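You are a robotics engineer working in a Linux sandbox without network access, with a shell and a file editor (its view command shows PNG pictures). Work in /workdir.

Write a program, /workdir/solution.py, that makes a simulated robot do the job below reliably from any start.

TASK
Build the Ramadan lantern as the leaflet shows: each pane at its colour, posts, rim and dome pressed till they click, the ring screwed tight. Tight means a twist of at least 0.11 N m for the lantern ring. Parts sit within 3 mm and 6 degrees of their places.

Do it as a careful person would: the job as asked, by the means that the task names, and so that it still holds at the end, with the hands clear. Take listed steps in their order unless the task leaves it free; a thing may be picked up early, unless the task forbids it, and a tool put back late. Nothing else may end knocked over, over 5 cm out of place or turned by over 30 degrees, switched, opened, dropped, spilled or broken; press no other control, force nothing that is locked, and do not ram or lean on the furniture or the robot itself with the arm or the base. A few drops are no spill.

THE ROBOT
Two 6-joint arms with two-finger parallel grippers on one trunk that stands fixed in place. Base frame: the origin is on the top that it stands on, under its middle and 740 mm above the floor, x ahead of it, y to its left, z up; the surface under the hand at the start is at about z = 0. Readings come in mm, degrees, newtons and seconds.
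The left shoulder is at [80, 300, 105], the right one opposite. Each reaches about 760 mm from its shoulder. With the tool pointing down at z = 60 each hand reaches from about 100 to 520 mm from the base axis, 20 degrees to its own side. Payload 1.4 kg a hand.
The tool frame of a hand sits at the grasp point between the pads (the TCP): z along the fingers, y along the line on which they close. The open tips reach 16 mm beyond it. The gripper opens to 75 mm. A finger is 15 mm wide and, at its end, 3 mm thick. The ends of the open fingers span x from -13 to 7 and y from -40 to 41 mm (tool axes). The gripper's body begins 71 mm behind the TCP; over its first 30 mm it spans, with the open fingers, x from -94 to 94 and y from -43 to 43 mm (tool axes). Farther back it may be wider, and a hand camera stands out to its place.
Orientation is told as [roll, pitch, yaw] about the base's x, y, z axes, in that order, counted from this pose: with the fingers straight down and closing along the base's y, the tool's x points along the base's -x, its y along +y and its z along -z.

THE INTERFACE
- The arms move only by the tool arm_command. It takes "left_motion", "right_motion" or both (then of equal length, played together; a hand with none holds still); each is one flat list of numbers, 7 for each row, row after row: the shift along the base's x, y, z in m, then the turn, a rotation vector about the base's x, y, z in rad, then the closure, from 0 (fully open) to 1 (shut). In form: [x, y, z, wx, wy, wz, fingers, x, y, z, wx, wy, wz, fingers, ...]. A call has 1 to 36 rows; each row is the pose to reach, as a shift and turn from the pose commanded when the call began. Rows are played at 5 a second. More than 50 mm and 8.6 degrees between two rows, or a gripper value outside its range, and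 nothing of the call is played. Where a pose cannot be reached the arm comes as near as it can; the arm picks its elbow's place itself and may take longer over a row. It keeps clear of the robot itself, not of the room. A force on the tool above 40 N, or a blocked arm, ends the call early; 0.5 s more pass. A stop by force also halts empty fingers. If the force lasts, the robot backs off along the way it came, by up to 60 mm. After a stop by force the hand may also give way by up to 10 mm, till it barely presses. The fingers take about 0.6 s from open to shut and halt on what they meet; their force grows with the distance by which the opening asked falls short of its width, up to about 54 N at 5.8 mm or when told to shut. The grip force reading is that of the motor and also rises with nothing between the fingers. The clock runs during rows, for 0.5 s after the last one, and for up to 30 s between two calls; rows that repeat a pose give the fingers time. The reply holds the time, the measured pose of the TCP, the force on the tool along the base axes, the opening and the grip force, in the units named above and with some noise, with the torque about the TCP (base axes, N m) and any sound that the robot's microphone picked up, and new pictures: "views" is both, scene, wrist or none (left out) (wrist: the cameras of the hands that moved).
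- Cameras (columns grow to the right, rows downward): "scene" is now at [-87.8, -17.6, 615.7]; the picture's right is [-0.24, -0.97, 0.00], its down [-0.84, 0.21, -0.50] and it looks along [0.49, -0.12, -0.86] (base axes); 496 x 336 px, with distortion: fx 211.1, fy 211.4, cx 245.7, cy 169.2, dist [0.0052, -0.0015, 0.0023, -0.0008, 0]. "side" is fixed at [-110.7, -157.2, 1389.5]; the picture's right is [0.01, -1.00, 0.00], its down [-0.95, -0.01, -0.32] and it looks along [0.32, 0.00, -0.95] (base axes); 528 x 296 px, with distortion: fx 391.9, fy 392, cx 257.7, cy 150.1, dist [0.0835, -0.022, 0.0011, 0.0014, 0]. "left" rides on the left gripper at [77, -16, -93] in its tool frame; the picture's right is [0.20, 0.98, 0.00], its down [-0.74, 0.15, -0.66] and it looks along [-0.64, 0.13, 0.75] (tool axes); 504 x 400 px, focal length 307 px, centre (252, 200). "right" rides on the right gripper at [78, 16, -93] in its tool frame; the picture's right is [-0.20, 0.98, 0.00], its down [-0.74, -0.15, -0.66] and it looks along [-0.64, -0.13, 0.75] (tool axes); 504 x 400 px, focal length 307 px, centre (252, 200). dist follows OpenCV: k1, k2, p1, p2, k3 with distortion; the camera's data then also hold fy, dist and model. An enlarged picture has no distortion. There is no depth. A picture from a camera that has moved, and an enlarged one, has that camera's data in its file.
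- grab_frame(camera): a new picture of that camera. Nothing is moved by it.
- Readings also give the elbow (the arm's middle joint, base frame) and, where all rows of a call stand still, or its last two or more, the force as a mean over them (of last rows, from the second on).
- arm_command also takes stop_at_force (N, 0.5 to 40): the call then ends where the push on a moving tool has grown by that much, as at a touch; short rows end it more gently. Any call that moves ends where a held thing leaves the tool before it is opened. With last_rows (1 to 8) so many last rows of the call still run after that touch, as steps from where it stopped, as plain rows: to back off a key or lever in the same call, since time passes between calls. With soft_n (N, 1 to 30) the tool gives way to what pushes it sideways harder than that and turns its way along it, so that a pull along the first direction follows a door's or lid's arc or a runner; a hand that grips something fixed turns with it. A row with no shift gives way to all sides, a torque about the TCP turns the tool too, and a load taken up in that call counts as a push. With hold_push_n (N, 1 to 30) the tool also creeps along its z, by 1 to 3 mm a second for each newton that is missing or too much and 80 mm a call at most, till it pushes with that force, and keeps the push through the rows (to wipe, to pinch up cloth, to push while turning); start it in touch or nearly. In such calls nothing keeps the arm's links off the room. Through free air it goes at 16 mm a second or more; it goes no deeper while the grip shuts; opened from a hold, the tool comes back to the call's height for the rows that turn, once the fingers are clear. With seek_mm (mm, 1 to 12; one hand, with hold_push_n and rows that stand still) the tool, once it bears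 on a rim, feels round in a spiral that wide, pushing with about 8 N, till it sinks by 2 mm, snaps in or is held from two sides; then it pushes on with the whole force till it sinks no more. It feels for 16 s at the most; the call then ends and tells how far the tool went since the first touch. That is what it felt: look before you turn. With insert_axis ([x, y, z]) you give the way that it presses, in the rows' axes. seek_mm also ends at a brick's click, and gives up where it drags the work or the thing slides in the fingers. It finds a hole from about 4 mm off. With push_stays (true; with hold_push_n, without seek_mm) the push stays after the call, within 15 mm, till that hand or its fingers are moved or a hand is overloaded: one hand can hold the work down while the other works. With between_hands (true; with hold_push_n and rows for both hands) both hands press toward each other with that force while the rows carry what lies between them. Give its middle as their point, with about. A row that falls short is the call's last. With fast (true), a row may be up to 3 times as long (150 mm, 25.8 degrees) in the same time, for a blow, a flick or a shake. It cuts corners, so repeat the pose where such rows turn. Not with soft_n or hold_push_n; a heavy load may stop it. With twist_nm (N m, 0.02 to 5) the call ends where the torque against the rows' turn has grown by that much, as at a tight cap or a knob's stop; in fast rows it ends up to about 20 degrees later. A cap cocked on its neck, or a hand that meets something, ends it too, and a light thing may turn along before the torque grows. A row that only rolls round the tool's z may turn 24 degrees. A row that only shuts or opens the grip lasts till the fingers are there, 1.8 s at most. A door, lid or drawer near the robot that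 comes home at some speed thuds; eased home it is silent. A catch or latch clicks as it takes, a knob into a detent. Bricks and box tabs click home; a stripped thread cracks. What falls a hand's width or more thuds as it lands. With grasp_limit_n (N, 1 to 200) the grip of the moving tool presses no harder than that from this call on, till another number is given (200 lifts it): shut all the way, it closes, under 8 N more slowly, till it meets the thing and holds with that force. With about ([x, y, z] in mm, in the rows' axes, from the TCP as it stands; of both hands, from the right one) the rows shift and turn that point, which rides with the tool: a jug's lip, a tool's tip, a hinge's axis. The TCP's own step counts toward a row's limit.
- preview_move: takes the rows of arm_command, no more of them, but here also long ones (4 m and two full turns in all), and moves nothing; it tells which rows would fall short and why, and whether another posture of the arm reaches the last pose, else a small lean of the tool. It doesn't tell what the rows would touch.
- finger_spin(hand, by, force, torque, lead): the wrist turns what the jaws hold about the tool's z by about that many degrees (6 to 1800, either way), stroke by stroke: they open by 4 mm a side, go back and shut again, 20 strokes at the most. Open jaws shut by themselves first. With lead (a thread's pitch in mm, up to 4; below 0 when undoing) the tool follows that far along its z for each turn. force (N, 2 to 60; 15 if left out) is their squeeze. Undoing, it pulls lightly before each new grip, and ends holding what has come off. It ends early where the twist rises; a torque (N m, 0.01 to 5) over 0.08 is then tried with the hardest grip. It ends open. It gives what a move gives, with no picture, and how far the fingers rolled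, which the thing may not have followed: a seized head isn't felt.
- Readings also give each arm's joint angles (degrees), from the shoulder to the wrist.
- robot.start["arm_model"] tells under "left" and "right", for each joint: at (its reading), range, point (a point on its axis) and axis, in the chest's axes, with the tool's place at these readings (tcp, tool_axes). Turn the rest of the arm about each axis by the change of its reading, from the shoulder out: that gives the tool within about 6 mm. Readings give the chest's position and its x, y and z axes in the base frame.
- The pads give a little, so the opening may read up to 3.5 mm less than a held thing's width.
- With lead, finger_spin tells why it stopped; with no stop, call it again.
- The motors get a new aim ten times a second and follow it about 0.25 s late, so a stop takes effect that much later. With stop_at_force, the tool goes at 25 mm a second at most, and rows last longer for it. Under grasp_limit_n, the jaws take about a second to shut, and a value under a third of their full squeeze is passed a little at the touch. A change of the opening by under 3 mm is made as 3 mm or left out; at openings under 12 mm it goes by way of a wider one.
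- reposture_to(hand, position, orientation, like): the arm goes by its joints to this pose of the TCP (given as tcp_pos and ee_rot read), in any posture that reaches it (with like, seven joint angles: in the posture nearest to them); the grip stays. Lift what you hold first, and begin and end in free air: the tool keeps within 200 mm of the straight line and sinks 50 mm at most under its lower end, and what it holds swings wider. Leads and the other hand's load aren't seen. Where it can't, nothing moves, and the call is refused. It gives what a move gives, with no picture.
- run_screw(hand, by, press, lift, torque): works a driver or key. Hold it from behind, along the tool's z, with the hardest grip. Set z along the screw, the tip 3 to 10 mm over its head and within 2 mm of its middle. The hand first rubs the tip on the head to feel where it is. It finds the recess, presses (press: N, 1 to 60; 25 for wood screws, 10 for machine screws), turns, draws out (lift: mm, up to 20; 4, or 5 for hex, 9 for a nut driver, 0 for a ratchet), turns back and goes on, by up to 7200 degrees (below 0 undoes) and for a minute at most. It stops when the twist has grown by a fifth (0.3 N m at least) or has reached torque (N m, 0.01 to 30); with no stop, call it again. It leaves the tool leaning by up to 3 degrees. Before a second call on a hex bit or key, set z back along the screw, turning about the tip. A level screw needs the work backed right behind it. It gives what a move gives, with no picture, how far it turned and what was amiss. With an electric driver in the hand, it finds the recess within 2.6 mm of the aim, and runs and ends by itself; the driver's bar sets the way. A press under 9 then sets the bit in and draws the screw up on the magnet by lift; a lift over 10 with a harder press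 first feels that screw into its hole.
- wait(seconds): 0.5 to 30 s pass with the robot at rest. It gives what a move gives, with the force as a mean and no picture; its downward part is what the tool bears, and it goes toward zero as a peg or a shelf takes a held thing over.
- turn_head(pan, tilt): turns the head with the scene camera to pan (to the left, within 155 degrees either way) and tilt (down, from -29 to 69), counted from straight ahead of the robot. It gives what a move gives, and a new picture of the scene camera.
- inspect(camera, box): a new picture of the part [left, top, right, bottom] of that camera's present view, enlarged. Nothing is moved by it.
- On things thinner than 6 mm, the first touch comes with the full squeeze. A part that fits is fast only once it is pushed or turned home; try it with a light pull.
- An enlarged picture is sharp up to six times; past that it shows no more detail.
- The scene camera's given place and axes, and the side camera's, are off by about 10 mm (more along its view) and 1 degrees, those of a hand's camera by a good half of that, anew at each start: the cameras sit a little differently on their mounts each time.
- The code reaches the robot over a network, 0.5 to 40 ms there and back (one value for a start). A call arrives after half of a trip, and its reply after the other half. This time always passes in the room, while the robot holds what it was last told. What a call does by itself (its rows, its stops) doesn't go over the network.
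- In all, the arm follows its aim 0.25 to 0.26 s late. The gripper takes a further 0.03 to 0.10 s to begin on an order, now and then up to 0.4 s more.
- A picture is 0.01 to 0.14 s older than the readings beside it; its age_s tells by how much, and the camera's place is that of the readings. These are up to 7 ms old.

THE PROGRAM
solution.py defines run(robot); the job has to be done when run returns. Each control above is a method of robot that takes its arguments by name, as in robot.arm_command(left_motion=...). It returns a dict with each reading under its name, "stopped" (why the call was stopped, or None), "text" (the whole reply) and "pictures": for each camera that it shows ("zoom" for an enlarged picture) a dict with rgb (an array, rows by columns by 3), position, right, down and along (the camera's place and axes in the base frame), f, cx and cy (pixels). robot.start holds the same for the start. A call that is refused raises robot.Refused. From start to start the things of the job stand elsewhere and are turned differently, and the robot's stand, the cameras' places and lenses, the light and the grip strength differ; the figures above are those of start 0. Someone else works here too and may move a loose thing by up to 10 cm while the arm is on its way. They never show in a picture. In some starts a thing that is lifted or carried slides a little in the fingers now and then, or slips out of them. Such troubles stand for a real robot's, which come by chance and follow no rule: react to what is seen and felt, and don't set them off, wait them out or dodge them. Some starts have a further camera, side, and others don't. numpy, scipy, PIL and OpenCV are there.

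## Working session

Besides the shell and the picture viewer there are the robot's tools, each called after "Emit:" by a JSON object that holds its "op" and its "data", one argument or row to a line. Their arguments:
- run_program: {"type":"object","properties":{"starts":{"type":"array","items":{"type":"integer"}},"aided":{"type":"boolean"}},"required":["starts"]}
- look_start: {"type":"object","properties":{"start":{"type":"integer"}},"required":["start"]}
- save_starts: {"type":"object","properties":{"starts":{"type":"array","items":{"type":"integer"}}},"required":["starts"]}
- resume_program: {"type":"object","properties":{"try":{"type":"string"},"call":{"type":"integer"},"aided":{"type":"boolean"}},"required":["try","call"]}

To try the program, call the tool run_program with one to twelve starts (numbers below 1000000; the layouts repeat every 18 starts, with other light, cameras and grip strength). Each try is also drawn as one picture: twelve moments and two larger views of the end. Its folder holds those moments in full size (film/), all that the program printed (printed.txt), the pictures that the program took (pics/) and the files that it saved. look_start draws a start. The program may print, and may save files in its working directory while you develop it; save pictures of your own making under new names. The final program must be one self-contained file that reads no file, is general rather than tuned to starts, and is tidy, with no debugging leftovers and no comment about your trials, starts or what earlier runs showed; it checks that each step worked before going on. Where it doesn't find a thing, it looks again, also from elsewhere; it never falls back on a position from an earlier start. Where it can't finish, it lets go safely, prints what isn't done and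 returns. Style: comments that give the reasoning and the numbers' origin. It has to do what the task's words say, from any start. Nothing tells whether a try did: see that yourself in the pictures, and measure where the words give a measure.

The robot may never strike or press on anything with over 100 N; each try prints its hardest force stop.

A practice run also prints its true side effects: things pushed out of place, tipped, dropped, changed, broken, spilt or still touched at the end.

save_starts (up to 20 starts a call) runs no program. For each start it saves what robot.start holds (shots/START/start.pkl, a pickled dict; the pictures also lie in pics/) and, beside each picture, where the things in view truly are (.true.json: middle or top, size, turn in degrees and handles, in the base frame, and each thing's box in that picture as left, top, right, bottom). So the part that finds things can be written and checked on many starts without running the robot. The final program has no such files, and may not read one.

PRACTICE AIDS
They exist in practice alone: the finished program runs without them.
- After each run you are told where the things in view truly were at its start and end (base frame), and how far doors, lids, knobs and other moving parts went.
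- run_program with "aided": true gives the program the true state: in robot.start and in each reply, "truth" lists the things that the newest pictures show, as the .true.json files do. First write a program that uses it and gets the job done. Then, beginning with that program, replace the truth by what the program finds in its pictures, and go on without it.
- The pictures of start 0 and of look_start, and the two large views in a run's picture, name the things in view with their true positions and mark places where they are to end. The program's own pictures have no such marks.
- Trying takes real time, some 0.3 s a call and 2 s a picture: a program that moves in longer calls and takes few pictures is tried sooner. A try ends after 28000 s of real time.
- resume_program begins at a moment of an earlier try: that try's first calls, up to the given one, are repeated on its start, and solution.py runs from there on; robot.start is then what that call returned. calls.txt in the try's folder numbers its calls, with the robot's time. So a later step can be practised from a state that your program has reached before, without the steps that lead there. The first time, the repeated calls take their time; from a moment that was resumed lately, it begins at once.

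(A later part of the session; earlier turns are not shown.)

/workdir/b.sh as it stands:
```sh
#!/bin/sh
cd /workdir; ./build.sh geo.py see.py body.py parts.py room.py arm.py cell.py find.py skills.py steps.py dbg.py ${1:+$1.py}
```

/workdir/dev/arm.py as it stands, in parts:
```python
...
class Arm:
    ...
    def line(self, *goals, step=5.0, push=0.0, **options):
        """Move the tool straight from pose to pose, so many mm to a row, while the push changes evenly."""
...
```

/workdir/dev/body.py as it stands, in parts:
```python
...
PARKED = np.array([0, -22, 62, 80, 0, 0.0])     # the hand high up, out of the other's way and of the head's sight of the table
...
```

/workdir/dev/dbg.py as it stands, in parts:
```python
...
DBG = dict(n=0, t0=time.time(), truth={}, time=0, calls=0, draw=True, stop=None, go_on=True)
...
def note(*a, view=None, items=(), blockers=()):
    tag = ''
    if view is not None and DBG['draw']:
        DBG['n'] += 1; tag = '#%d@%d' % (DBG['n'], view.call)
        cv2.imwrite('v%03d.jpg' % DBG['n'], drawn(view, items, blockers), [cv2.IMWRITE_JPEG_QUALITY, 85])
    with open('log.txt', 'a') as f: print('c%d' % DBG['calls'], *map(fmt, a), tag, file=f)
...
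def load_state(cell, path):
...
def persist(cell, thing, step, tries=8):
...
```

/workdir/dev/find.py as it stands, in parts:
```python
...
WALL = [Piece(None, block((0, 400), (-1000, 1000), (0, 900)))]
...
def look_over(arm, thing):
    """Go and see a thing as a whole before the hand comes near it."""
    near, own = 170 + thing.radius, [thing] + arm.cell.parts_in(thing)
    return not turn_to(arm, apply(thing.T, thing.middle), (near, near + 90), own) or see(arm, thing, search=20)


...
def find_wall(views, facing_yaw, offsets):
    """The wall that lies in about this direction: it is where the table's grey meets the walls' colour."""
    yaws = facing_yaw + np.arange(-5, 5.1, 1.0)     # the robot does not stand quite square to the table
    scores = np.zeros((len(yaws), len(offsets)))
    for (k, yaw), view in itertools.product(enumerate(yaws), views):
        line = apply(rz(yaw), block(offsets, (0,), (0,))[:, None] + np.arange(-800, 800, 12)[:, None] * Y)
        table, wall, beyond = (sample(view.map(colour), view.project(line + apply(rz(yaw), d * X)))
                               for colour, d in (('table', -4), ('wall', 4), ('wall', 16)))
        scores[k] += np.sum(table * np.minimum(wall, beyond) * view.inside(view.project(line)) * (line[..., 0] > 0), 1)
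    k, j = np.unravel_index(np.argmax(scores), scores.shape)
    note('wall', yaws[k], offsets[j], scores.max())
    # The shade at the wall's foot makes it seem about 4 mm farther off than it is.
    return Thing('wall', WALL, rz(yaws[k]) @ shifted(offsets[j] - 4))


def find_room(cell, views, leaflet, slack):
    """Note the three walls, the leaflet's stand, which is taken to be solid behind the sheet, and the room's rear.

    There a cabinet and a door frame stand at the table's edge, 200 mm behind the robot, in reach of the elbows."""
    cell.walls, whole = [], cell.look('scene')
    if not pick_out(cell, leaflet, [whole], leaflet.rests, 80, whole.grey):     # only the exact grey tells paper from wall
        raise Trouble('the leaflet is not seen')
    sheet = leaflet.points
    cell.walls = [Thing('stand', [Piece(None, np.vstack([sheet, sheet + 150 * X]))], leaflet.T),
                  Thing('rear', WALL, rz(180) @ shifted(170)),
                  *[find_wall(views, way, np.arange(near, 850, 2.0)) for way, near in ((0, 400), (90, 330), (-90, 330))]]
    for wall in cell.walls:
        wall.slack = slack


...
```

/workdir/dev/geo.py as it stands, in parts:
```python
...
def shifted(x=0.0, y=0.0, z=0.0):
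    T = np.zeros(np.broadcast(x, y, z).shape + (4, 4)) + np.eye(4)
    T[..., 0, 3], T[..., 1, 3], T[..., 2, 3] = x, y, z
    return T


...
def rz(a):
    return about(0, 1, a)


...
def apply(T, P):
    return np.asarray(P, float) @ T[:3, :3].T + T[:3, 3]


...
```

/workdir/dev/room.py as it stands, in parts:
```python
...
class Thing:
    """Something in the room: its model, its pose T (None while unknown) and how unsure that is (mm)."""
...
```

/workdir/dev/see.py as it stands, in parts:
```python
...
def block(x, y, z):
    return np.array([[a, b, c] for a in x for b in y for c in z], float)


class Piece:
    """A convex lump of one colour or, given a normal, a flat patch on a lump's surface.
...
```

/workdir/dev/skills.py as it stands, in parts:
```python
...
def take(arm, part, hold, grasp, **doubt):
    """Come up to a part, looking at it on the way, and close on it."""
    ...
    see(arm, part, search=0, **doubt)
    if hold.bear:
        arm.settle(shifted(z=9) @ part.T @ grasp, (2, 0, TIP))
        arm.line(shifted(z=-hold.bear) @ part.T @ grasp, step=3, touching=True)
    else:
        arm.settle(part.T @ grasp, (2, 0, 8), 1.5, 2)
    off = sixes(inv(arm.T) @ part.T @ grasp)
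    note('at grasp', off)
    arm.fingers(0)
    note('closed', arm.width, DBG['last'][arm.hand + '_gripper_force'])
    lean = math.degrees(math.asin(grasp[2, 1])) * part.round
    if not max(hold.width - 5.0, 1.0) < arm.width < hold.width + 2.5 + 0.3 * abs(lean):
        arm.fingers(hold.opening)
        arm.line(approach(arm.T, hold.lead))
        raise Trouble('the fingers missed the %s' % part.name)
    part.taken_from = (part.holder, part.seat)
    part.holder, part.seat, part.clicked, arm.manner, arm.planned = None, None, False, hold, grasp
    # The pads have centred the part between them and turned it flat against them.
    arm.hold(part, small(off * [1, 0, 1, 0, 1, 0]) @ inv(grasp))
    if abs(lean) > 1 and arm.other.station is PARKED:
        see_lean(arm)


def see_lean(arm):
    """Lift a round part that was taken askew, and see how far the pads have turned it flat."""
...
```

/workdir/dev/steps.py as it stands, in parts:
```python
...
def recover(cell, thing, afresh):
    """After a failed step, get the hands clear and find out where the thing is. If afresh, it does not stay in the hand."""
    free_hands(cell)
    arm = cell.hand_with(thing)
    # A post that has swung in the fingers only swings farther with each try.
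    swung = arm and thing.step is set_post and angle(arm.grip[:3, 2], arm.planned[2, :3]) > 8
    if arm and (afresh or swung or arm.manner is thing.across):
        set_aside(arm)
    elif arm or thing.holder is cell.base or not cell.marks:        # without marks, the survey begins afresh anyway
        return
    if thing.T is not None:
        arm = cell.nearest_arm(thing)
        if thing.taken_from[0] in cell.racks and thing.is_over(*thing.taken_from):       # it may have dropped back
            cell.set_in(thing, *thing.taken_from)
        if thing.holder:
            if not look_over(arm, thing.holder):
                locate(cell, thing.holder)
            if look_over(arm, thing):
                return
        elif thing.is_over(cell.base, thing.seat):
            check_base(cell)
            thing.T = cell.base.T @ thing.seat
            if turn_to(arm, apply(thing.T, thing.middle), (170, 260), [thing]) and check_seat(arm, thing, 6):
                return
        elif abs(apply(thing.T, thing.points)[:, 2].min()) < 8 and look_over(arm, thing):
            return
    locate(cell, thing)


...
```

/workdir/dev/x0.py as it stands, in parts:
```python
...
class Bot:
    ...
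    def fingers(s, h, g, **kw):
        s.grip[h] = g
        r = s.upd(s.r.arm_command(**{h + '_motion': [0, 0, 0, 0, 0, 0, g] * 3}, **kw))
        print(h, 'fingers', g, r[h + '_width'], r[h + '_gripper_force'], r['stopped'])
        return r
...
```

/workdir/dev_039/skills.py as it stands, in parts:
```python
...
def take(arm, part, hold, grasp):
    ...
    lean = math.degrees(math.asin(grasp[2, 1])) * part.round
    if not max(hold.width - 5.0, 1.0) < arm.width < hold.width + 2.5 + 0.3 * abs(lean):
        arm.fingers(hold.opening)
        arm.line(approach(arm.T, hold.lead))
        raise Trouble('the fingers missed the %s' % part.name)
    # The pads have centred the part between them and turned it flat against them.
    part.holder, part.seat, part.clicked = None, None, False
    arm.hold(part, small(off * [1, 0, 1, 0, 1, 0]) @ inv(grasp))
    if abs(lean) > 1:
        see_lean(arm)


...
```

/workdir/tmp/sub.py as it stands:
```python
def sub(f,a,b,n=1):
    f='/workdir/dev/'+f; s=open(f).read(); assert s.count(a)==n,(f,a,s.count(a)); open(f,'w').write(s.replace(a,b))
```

View /workdir/runs/057_start1050/film.png

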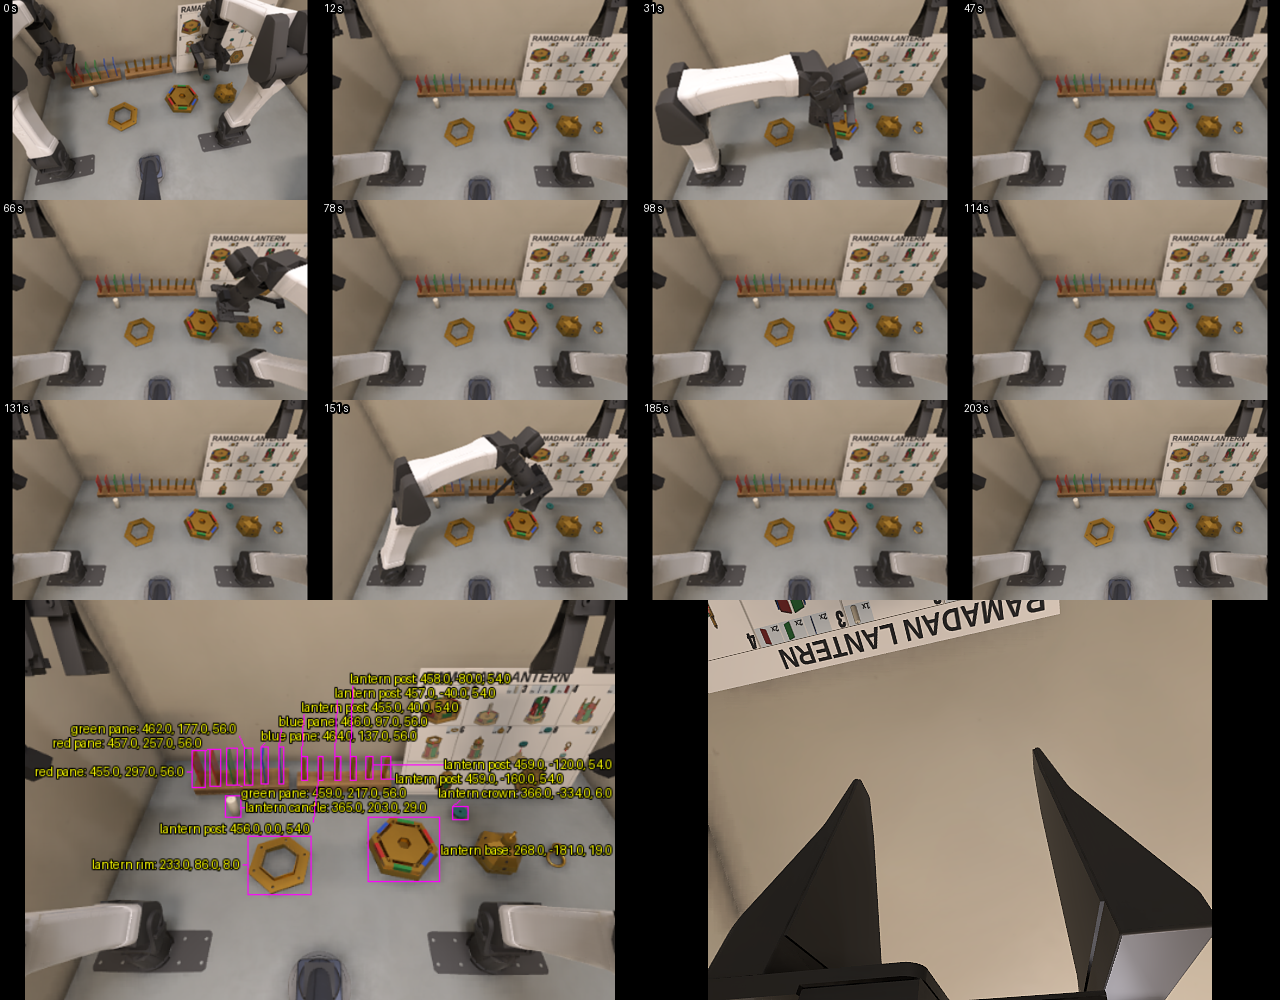

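```bash
cd /workdir; n=$(grep -n -i 'pop' runs/057_start1052/log.txt | head -1 | cut -d: -f1); sed -n "$((n-9)),$((n+6))p" runs/057_start1052/log.txt | grep -v '  #' | cut -c1-150; grep -E 'bear' runs/057_start1052/log.txt | tail -5 | cut -c1-120; echo; grep -n -B7 -A4 'TEXT.*\(force\|blocked\)' runs/057_start1059/log.txt | grep -v '  #' | cut -c1-220; grep -B4 -A3 'TROUBLE' runs/057_start1059/log.txt | grep -v '  #' | cut -c1-220;  echo; grep -B6 -A1 'TROUBLE' runs/057_start1054/log.txt | grep -v '  #'| cut -c1-220
```

```text
c957 stroke 23 1.07 -129.67 90.33 4.60 [0.62 -0.37 0.7] 
c958    end 0.34 0.07 [1.6 -1.5 -1.2] 4.60 False 
c960 lantern [0.33 -0.5 1.27] [-0.46 -0.1 -0.1] 0.90 73 3.40 
c961   far scene [-0.59 0.22 0.1] 0.57 8 
c962   far left [-1.6 -1.6 -3.5] 0.80 196 
c962 held 0 [-0.35 -0.09 0.54] [0.09 0.09 -0.63] 0.80 257 rel [-0.1 0.3 216.1 -0 0.3 140.1] 
c964 stroke 24 0.89 140.09 90.09 36.90 [0.29 -1.19 -0.31] 
c965   TEXT ['heard: pop', 'stopped in row 6 (right hand): the torque grew by the amount asked; the commanded pose is now the measured one'] 
c965    end 71.53 0.00 [1.4 1.5 1.] 8.20 True 
c966 creep 210.03 210.59 0.03 4.60 
c969 TROUBLE ring a click has come undone tighten:2472 < set_part:2583 < guarded:2700 
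c969 ===== set_part ring 1 1523.30 
c970 see scene base [211.5 18 0.4 -0.5 -0.3 -124.1] [-0.22 -0.91 -1.12 -0.04 -0.43 -0.18] 0.83 251 #405@970
c970 route 22.00 100 1 3 
c707 bear 25 True [0.08 -1.7 0.42 0.91 -1.48 -1.64] 0.38 [-2.8 0.8 23.4] 74.70 
c988 bear 4 False [-0.72 -1.93 -0.7 -0.03 -0.47 -0.11] -1.03 [1.9 0.5 4.9] 32.70 
c989 bear 12 False [-0.31 -1.96 -0.17 -0.36 -0.51 -0.29] -0.37 [2.1 1.3 11.2] 32.70 
c990 bear 19 False [0.6 -1.5 2.5 -1.2 -0.3 -0.3] 2.29 [2.4 0 16.2] 32.70 
c991 bear 25 True [2.7 1.1 6 -2.4 -0.2 -0.3] 6.31 [3.7 -0.4 22.9] 32.90 

221-c169 route 22.00 100 1 3 
222-c171 see left candle [498.7 365.3 -2.1 0.4 -0.5 31.4] [0.27 1.53 0.88 0.2 0.09 -0.] 0.86 107 #71@171
223-c171 grasp candle left [2 3.4 54.3 -155 0 -180.] [13.7 16.8 107.3 30.5 1.6 92.2] 
224-c171 route 22.00 100 8 4 
225-c174 see left candle [498.2 363.7 -1.5 0.7 -0.2 106.4] [-1.43 0.97 0.61 1.12 0.36 -0.01] 0.96 143 #72@174
226-c176 see left candle [499.1 363.5 -0.5 0.5 -0.6 106.4] [-0.46 -0.81 0.98 -0.24 -0.42 0.01] 0.99 219 #73@176
227-c178 at grasp [-0.02 -1.23 -1.6 -0.04 0.11 0.18] 
228:c179   TEXT ['stopped in row 1 (left hand): the force on the tool passed its limit at 40 N (the readings are from after the stop); the commanded pose is now the measured one'] 
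229-c179 closed 20.40 55.70 
230-c181 lean [(0.71, 66), (0.63, 58), (0.2, 19), (0.17, 18)] [522.8 364.8 15.8 -26.1 5.8 103.8] #74@181
231-c182 lifted 20.40 
232-c182 route 22.00 100 6 3 
c838 held -6 [0.92 -0.07 1.11] [-0.2 3.4 0.] 0.71 176 rel [-0.6 0.8 219.9 3.3 -1.4 38.1] 
c838 pulled 0.44 [-0.3 -0.5 5.8 0.1 -1.3 -22.] [0.9 -1.1 -4.4] 
c840 TROUBLE ring the left arm cannot follow a straight line there line:1030 < let_go:1715 < leave:1939 < set_ring:2381 < set_part:2579 < guarded:2700 
c840 ===== set_part ring 1 1281.60 
c841 see scene base [188.1 7.5 -1.5 0.5 0.2 115.3] [0.2 -2.9 -1.3 -0.1 0.3 -0.8] 0.82 287 #375@841
c841 route 11.00 400 42 3 

c751   far left [1.25 -1.38 -0.37] 0.88 112 
c751 held 0 [-0.15 0.03 -0.08] [0.2 2.6 0.] 0.87 379 rel [1.1 0.3 127.2 2.3 -2.8 61.1] 
c752   TEXT ['heard: snap', 'stopped in row 4 (right hand): the arm was blocked; the commanded pose is now the measured one'] 
c752 TROUBLE dome the right arm fell short: stopped in row 4 (right hand): the arm was blocked; the commanded pose is now the measured one follow:988 < line:1031 < press:1898 < <genexpr>:2326 < set_dome:2326 < set_part:2
c752 ===== set_part dome 1 1090.80 
```

```bash
cd /workdir; python3 - <<'E'
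import sys; sys.path.insert(0,'tmp')
from sub import sub
sub('find.py','''    """The wall that lies in about this direction: it is where the table's grey meets the walls' colour."""''',
 '''    """How well the wall in about this direction shows, and its pose: it is where the table's grey meets the walls' colour."""''')
sub('find.py',"    return Thing('wall', WALL, rz(yaws[k]) @ shifted(offsets[j] - 4))","    return scores.max(), rz(yaws[k]) @ shifted(offsets[j] - 4)")
sub('find.py',"""    sheet = leaflet.points
    cell.walls = [Thing('stand', [Piece(None, np.vstack([sheet, sheet + 150 * X]))], leaflet.T),
                  Thing('rear', WALL, rz(180) @ shifted(170)),
                  *[find_wall(views, way, np.arange(near, 850, 2.0)) for way, near in ((0, 400), (90, 330), (-90, 330))]]
""","""    _, front = find_wall(views, 0, np.arange(400, 850, 2.0))
    # The farther side wall is at the very edge of the head's picture, if in it at all; the table's width tells where it is.
    _, side = max((find_wall(views, way, np.arange(330, 850, 2.0)) for way in (90, -90)), key=lambda wall: wall[0])
    cell.walls = [Thing('stand', [Piece(None, np.vstack([leaflet.points, leaflet.points + 150 * X]))], leaflet.T),
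                  *[Thing('wall', WALL, T) for T in (rz(180) @ shifted(170), front, side, side @ rz(180) @ shifted(TABLE_WIDTH))]]
""")
sub('steps.py',"""        elif abs(apply(thing.T, thing.points)[:, 2].min()) < 8 and look_over(arm, thing):
            return
""","""        elif abs(apply(thing.T, thing.points)[:, 2].min()) < 8:
            with contextlib.suppress(Trouble):      # where the hand cannot go, the head may still see
                if look_over(arm, thing):
                    return
""")
sub('skills.py',"""    arm.fingers(0)
    note('closed', arm.width, DBG['last'][arm.hand + '_gripper_force'])
    lean = math.degrees(math.asin(grasp[2, 1])) * part.round
""","""    lean = math.degrees(math.asin(grasp[2, 1])) * part.round
    arm.fingers(0, gently=abs(lean) > 1)        # a hard grip from aslant would prise the part against the table
    note('closed', arm.width, DBG['last'][arm.hand + '_gripper_force'])
""")
sub('skills.py','''    if abs(lean) > 1 and arm.other.station is PARKED:
        see_lean(arm)
''','''    if abs(lean) > 1:
        see_lean(arm)
''')
E
grep -n "'rear'\|'wall'\|'stand'\|^TABLE\|^WALL" dev/{geo,see,body,parts,room,arm,cell,find,skills,steps}.py | cut -c1-200; sed -n '/^def see_lean/,/^def grab/p' dev/skills.py | head -8; grep -B3 -A3 '^WALL' dev/parts.py; grep -l ' lean ' runs/05[137]_start*/log.txt | while read f; do echo $f $(grep -B2 ' lean ' $f | cut -c1-130 | tr '\n' ' '); done
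```

```text
dev/see.py:84:    'wall': lambda u, v, l: ramp(u + v, 0.13, 0.19) * ramp(-u - v, -0.5, -0.4),
dev/see.py:92:TABLE_SPOTS = block(np.arange(80, 420, 10), np.arange(-400, 400, 10), (0,))
dev/find.py:3:WALL = [Piece(None, block((0, 400), (-1000, 1000), (0, 900)))]
dev/find.py:4:TABLE = block(np.arange(44, 560, 4), np.arange(-780, 720, 4), (0,))     # all that either arm can reach
dev/find.py:216:                               for colour, d in (('table', -4), ('wall', 4), ('wall', 16)))
dev/find.py:219:    note('wall', yaws[k], offsets[j], scores.max())
dev/find.py:234:    cell.walls = [Thing('stand', [Piece(None, np.vstack([leaflet.points, leaflet.points + 150 * X]))], leaflet.T),
dev/find.py:235:                  *[Thing('wall', WALL, T) for T in (rz(180) @ shifted(170), front, side, side @ rz(180) @ shifted(TABLE_WIDTH))]]
def see_lean(arm):
    """Lift a round part that was taken askew, and see how far the pads have turned it flat."""
    part = arm.held
    arm.line(shifted(z=8) @ arm.T)
    view, pads = arm.cell.look(arm.hand, apply(part.T, part.points), 22), arm.T @ shifted(2, 0, 8)
    flat = np.cross(part.T[:3, 2], unit(part.T[:3, 2] - pads[:3, 1] * (part.T[:3, 2] @ pads[:3, 1])))
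    fits = [fit([view], part.model, pose(turn(share * flat), pads[:3, 3]) @ shifted(*-pads[:3, 3]) @ part.T,
                1.5, 2.5, 3, pads, others(arm.cell, part)) for share in (1.0, 0.66, 0.33, 0.0)]
runs/051_start1012/log.txt c197 at grasp [-0.78 -0.89 -0.61 -0.35 -0.36 0.11] c198 closed 21.00 56.20 c200 lean [(0.81, 69), (0.4, 39), (0.39, 37), (0.43, 40)] [392.1 431.6 16.3 26.4 -0.8 11.2] #76@200
runs/051_start1016/log.txt c161 at grasp [0.48 -0.56 -0.32 -0.01 0.24 -0.22] c162 closed 20.90 57.00 c164 lean [(0.79, 71), (0.77, 69), (0.72, 65), (0.72, 66)] [414.4 448.2 7.5 15.6 -0.9 -3.] #71@164
runs/051_start1030/log.txt c174 at grasp [-0.15 -0.05 0.9 -0.02 -0.06 0.1] c175 closed 21.50 56.20 c177 lean [(0.86, 85), (0.85, 85), (0.37, 38), (0.23, 26)] [392.8 431.8 8.2 25.4 -1.1 -3.9] #71@177
runs/051_start1033/log.txt c158 at grasp [-2.7 -2.1 -1.3 0.3 -0.4 -0.2] c159 closed 21.20 58.70 c161 lean [(0.79, 71), (0.41, 40), (0.21, 20), (0.19, 18)] [532.7 124.6 5.5 -25.7 -4 104.9] #69@161
runs/051_start1034/log.txt c167 at grasp [-1.07 0.75 -1.18 -0.15 -0.14 -0.18] c168 closed 20.70 57.00 c170 lean [(0.73, 65), (0.74, 66), (0.73, 65), (0.74, 65)] [417.8 447.8 11.8 14.8 -0.6 -2.4] #74@170
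runs/051_start1035/log.txt c180 at grasp [-0.19 -0.64 0.59 -0.07 0.15 0.05] c181 closed 20.90 50.20 c183 lean [(0.95, 86), (0.95, 86), (0.91, 84), (0.87, 78)] [477.4 376.1 4.1 12 0.3 3.6] #73@183
runs/051_start1036/log.txt c178 at grasp [0.23 0.2 0.96 -0.39 0.08 0.16] c179 closed 20.70 50.10 c181 lean [(0.84, 77), (0.55, 55), (0.28, 29), (0.29, 34)] [525.8 200.5 4.1 25.3 -2.5 -101.4] #76@181
runs/053_start1041/log.txt c177 at grasp [-1.94 -1.77 -1.68 0.35 -0.42 0.] c178 closed 20.70 56.50 c180 lean [(1.0, 90), (0.56, 50), (0.45, 43), (0.2, 21)] [518.1 365.2 11.4 -25.1 -2.1 92.7] #74@180
runs/053_start1043/log.txt c198 at grasp [-0.4 2.8 1.1 -0.5 0 -0.1] c199 closed 20.80 50.30 c201 lean [(0.95, 92), (0.94, 91), (0.41, 42), (0.2, 23)] [530.4 277.7 4.5 -22.8 -2.6 100.7] #80@201
runs/057_start1048/log.txt c195 at grasp [0 -0.07 -0.66 0.25 -0.16 -0.09] c196 closed 20.70 56.20 c198 lean [(0.77, 72), (0.77, 72), (0.37, 37), (0.14, 15)] [390.1 430.4 11.1 27.3 -0.4 10.7] #75@198
runs/057_start1051/log.txt c159 at grasp [0.25 -0.51 -0.03 0.2 -0 -0.36] c160 closed 21.00 57.50 c162 lean [(0.88, 88), (0.9, 89), (0.21, 20), (0.16, 16)] [531 123.5 5.9 -25.6 3.2 99.3] #70@162
runs/057_start1052/log.txt c162 at grasp [0.22 0.6 -1.82 -0.11 -0.23 -0.11] c163 closed 20.70 57.00 c165 lean [(0.82, 72), (0.8, 70), (0.78, 69), (0.43, 43)] [413.6 446.5 12.4 14.4 -0.5 -2.7] #71@165
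runs/057_start1053/log.txt c181 at grasp [1.1 -0.09 -0.99 0.19 0.14 0.25] c182 closed 20.80 49.70 c184 lean [(0.75, 72), (0.75, 72), (0.78, 73), (0.8, 75)] [474.7 375 3.1 11.7 1.6 2.5] #73@184
runs/057_start1054/log.txt c177 at grasp [-0.9 0.7 -0.64 -0.04 -0.04 0.18] c178 closed 21.00 50.60 c180 lean [(0.75, 63), (0.75, 64), (0.72, 61), (0.25, 28)] [517.5 198.5 2.7 18.3 0 -101.1] #77@180
runs/057_start1059/log.txt c179 TEXT ['stopped in row 1 (left hand): the force on the tool passed its limit at 40 N (the readings are from after the stop); c179 closed 20.40 55.70 c181 lean [(0.71, 66), (0.63, 58), (0.2, 19), (0.17, 18)] [522.8 364.8 15.8 -26.1 5.8 103.8] #74@181
```

```bash
cd /workdir; python3 - <<'E'
import sys; sys.path.insert(0,'tmp')
from sub import sub
sub('skills.py',"""    arm.fingers(0, gently=abs(lean) > 1)        # a hard grip from aslant would prise the part against the table
""","""    askew = abs(lean) > 1 and arm.other.station is PARKED       # then a hard grip would prise the part against the table
    arm.fingers(0, gently=askew)
""")
sub('skills.py','''    if abs(lean) > 1:
        see_lean(arm)
''','''    if askew:
        see_lean(arm)
''')
sub('skills.py','''    """Lift a round part that was taken askew, and see how far the pads have turned it flat."""
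    part = arm.held
    arm.line(shifted(z=8) @ arm.T)
''','''    """Lift a round part that was taken askew, grip it hard, and see how far the pads have turned it flat."""
    part = arm.held
    arm.line(shifted(z=8) @ arm.T)
    arm.fingers(0)
''')
sub('find.py',"TABLE = block(np.arange(44","TABLE_WIDTH = 1120.0        # between the side walls, as measured where the head saw both well\nTABLE = block(np.arange(44")
sub('find.py',"""    cell.walls = [Thing('stand', [Piece(None, np.vstack([leaflet.points, leaflet.points + 150 * X]))], leaflet.T),
                  *[Thing('wall', WALL, T) for T in (rz(180) @ shifted(170), front, side, side @ rz(180) @ shifted(TABLE_WIDTH))]]
""","""    far_side, rear = side @ rz(180) @ shifted(TABLE_WIDTH), rz(180) @ shifted(170)
    cell.walls = [Thing('stand', [Piece(None, np.vstack([leaflet.points, leaflet.points + 150 * X]))], leaflet.T),
                  *[Thing('wall', WALL, T) for T in (rear, front, side, far_side)]]
""")
E
cat > dev/t30.py <<'E'
def main(cell):
    import glob
    f = sorted(glob.glob('/workdir/runs/057_start1059/s*_candle.pkl'))[0]
    load_state(cell, f)
    for a in cell.arms.values(): a.take(cell.robot.start)
    persist(cell, cell.parts[0], set_part)
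    raise Enough
E
./b.sh t30; ls runs/057_start1059/s*_candle.pkl; grep -n 'walls\[' dev/*.py | grep -v '^dev/t' | cut -c1-160
```

```text
runs/057_start1059/s0142_candle.pkl
```

```bash
cd /workdir && ls && cat b.sh && ls dev tmp | head -120 && wc -l dev/*.py
```

```text
__pycache__
b.sh
build.sh
dev
dev_039
dev_040
dev_041
dev_042
dev_043
dev_044
final.py
l.sh
old
pics
runs
shots
simruns
solution.py
start0
tmp
#!/bin/sh
cd /workdir; ./build.sh geo.py see.py body.py parts.py room.py arm.py cell.py find.py skills.py steps.py dbg.py ${1:+$1.py}
dev:
arm.py
body.py
cell.py
dbg.py
dv.py
find.py
geo.py
head.py
kin.py
main.py
makers.py
parts.py
room.py
see.py
sim.py
skills.py
steps.py
t1.py
t10.py
t11.py
t12.py
t13.py
t14.py
t15.py
t16.py
t17.py
t18.py
t19.py
t2.py
t20.py
t21.py
t22.py
t23.py
t24.py
t25.py
t26.py
t27.py
t28.py
t29.py
t3.py
t30.py
t4.py
t5.py
t6.py
t7.py
t8.py
t9.py
tcom.py
x0.py
x1.py

tmp:
S.pkl
a.jpg
a.png
all3.txt
an1.py
an2.py
an3.py
an4.py
an5.py
an6.py
an7.py
an8.py
an9.py
b.png
b.py
ba.py
bm.py
bm.sh
bm2.py
bm_candle.txt
bm_crown.txt
bm_dome.txt
bm_pane.txt
bm_post.txt
bm_rim.txt
bm_ring.txt
bv.py
c.py
c1.py
c2.py
c3.py
c4.py
c5.py
c6.py
c7.py
col.py
cr.py
cr2.py
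e1.py
e2.py
e3.py
e4.py
ed.py
f.py
f.sh
f1.py
f2.py
f3.py
fin.py
final_check.py
final_try.py
foot.py
g1.py
g2.py
g3.py
g4.py
g5.py
g6.py
g7.py
h.py
hp.py
k.py
k1.py
k2.py
l1.py
l2.py
l3.py
   191 dev/arm.py
    70 dev/body.py
   214 dev/cell.py
    95 dev/dbg.py
    32 dev/dv.py
   270 dev/find.py
   164 dev/geo.py
     9 dev/head.py
    65 dev/kin.py
    12 dev/main.py
    55 dev/makers.py
    74 dev/parts.py
   187 dev/room.py
   359 dev/see.py
   235 dev/sim.py
   417 dev/skills.py
   690 dev/steps.py
    29 dev/t1.py
    40 dev/t10.py
    47 dev/t11.py
    16 dev/t12.py
    20 dev/t13.py
    18 dev/t14.py
    10 dev/t15.py
    15 dev/t16.py
    29 dev/t17.py
    25 dev/t18.py
    30 dev/t19.py
    33 dev/t2.py
    16 dev/t20.py
    14 dev/t21.py
    27 dev/t22.py
    45 dev/t23.py
    15 dev/t24.py
    55 dev/t25.py
    21 dev/t26.py
    24 dev/t27.py
     7 dev/t28.py
    13 dev/t29.py
    19 dev/t3.py
     7 dev/t30.py
    44 dev/t4.py
    24 dev/t5.py
    11 dev/t6.py
    26 dev/t7.py
    13 dev/t8.py
    28 dev/t9.py
    24 dev/tcom.py
    52 dev/x0.py
    34 dev/x1.py
  3970 total
```

```bash
cd /workdir && cat dev/t30.py; tail -30 solution.py
```

```text
def main(cell):
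    import glob
    f = sorted(glob.glob('/workdir/runs/057_start1059/s*_candle.pkl'))[0]
    load_state(cell, f)
    for a in cell.arms.values(): a.take(cell.robot.start)
    persist(cell, cell.parts[0], set_part)
    raise Enough
        except Exception as e: note('CRASH', repr(e), where(e)); raise Trouble('CRASH ' + repr(e) + where(e))
    guarded.__name__ = getattr(step, '__name__', 'pull')
    try:
        if top and DBG['stop'] and thing.name.endswith(DBG['stop']): raise Enough
        return _persist(cell, thing, guarded, tries)
    except Trouble:
        if not (top and DBG['go_on'] and thing.name.endswith(('candle', 'pane'))): raise
        print('SKIPPED', thing.name); note('SKIPPED', thing.name); clear_hands(cell); cell.parts.remove(thing)
    finally: DBG['depth'] -= 1
def run(robot):
    import cProfile, pstats
    if 'left' not in robot.start.get('pictures', {}): robot.start['pictures'] = pickle.load(open('/workdir/shots/0/start.pkl', 'rb'))['pictures']
    pr = cProfile.Profile(); cell = Cell(robot); furnish(cell); DBG['cell'] = cell
    try:
        try: pr.runcall(main, cell); print('BUILT'); note('BUILT')
        except Trouble as e: print('GAVE UP', e); note('GAVE UP', e)
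        except Enough: print('ENOUGH')
        save_state(cell, 'end'); clear_hands(cell)
    except Exception as e: print('CRASH', where(e), repr(e)); note('CRASH', repr(e), where(e))
    pstats.Stats(pr, stream=open('prof.txt', 'w')).sort_stats('cumtime').print_stats(45)
    print('real %.0f sim %.0f calls %d arm %.0f pics %.0f' % (time.time() - DBG['t0'], DBG['time'], DBG['calls'], DBG.get('arm_command', 0), DBG.get('inspect', 0)))
    if DBG['stop']: robot.turn_head(pan=150, tilt=-20)
def main(cell): build(cell)
def main(cell):
    import glob
    f = sorted(glob.glob('/workdir/runs/057_start1059/s*_candle.pkl'))[0]
    load_state(cell, f)
    for a in cell.arms.values(): a.take(cell.robot.start)
    persist(cell, cell.parts[0], set_part)
    raise Enough
```

Emit:
{"op": "resume_program", "data": {
  "try": "057_start1059",
  "call": 142
}}

```text
start 1059: the program ran to its end; ended at 374 s after 66 calls; force stops 0; side effects: none; picture: runs/058_start1059/film.png
truly, at the start (base frame, mm): lantern base middle [313.0, -78.0, 19.0], turned -109.0 degrees; lantern candle middle [509.0, 359.0, 29.0], turned 2.0 degrees; red pane middle [437.0, 400.0, 56.0], turned -22.0 degrees; green pane middle [407.0, 325.0, 56.0], turned -22.0 degrees; blue pane middle [377.0, 251.0, 56.0], turned -22.0 degrees; red pane middle [422.0, 363.0, 56.0], turned -22.0 degrees; green pane middle [392.0, 288.0, 56.0], turned -22.0 degrees; blue pane middle [362.0, 214.0, 56.0], turned -22.0 degrees; lantern post middle [453.0, 90.0, 54.0], turned -90.0 degrees; lantern post middle [453.0, 50.0, 54.0], turned -90.0 degrees; lantern post middle [453.0, 10.0, 54.0], turned -90.0 degrees; lantern post middle [453.0, -30.0, 54.0], turned -90.0 degrees; lantern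 post middle [453.0, -70.0, 54.0], turned -90.0 degrees; lantern post middle [453.0, -110.0, 54.0], turned -90.0 degrees; lantern rim middle [335.0, 100.0, 8.0], turned -90.0 degrees; lantern dome middle [244.0, -290.0, 49.0], turned 122.0 degrees
truly, at the end (base frame, mm): lantern base middle [192.0, 6.0, 19.0], turned -125.0 degrees; lantern candle middle [191.0, 7.0, 45.0], turned 136.0 degrees; red pane middle [392.0, 386.0, 56.0], turned -11.0 degrees; green pane middle [376.0, 307.0, 56.0], turned -10.0 degrees; blue pane middle [360.0, 226.0, 56.0], turned -11.0 degrees; red pane middle [384.0, 346.0, 56.0], turned -11.0 degrees; green pane middle [368.0, 265.0, 56.0], turned -11.0 degrees; blue pane middle [352.0, 187.0, 56.0], turned -11.0 degrees; lantern crown middle [195.0, -419.0, 6.0], turned -41.0 degrees; lantern post middle [453.0, 90.0, 54.0], turned -90.0 degrees; lantern post middle [453.0, 50.0, 54.0], turned -90.0 degrees; lantern post middle [453.0, 10.0, 54.0], turned -90.0 degrees; lantern post middle [453.0, -30.0, 54.0], turned -90.0 degrees; lantern post middle [453.0, -70.0, 54.0], turned -90.0 degrees; lantern post middle [453.0, -110.0, 54.0], turned -90.0 degrees; lantern rim middle [335.0, 100.0, 8.0], turned -90.0 degrees
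ENOUGH
real 546 sim 374 calls 208 arm 195 pics 17
```

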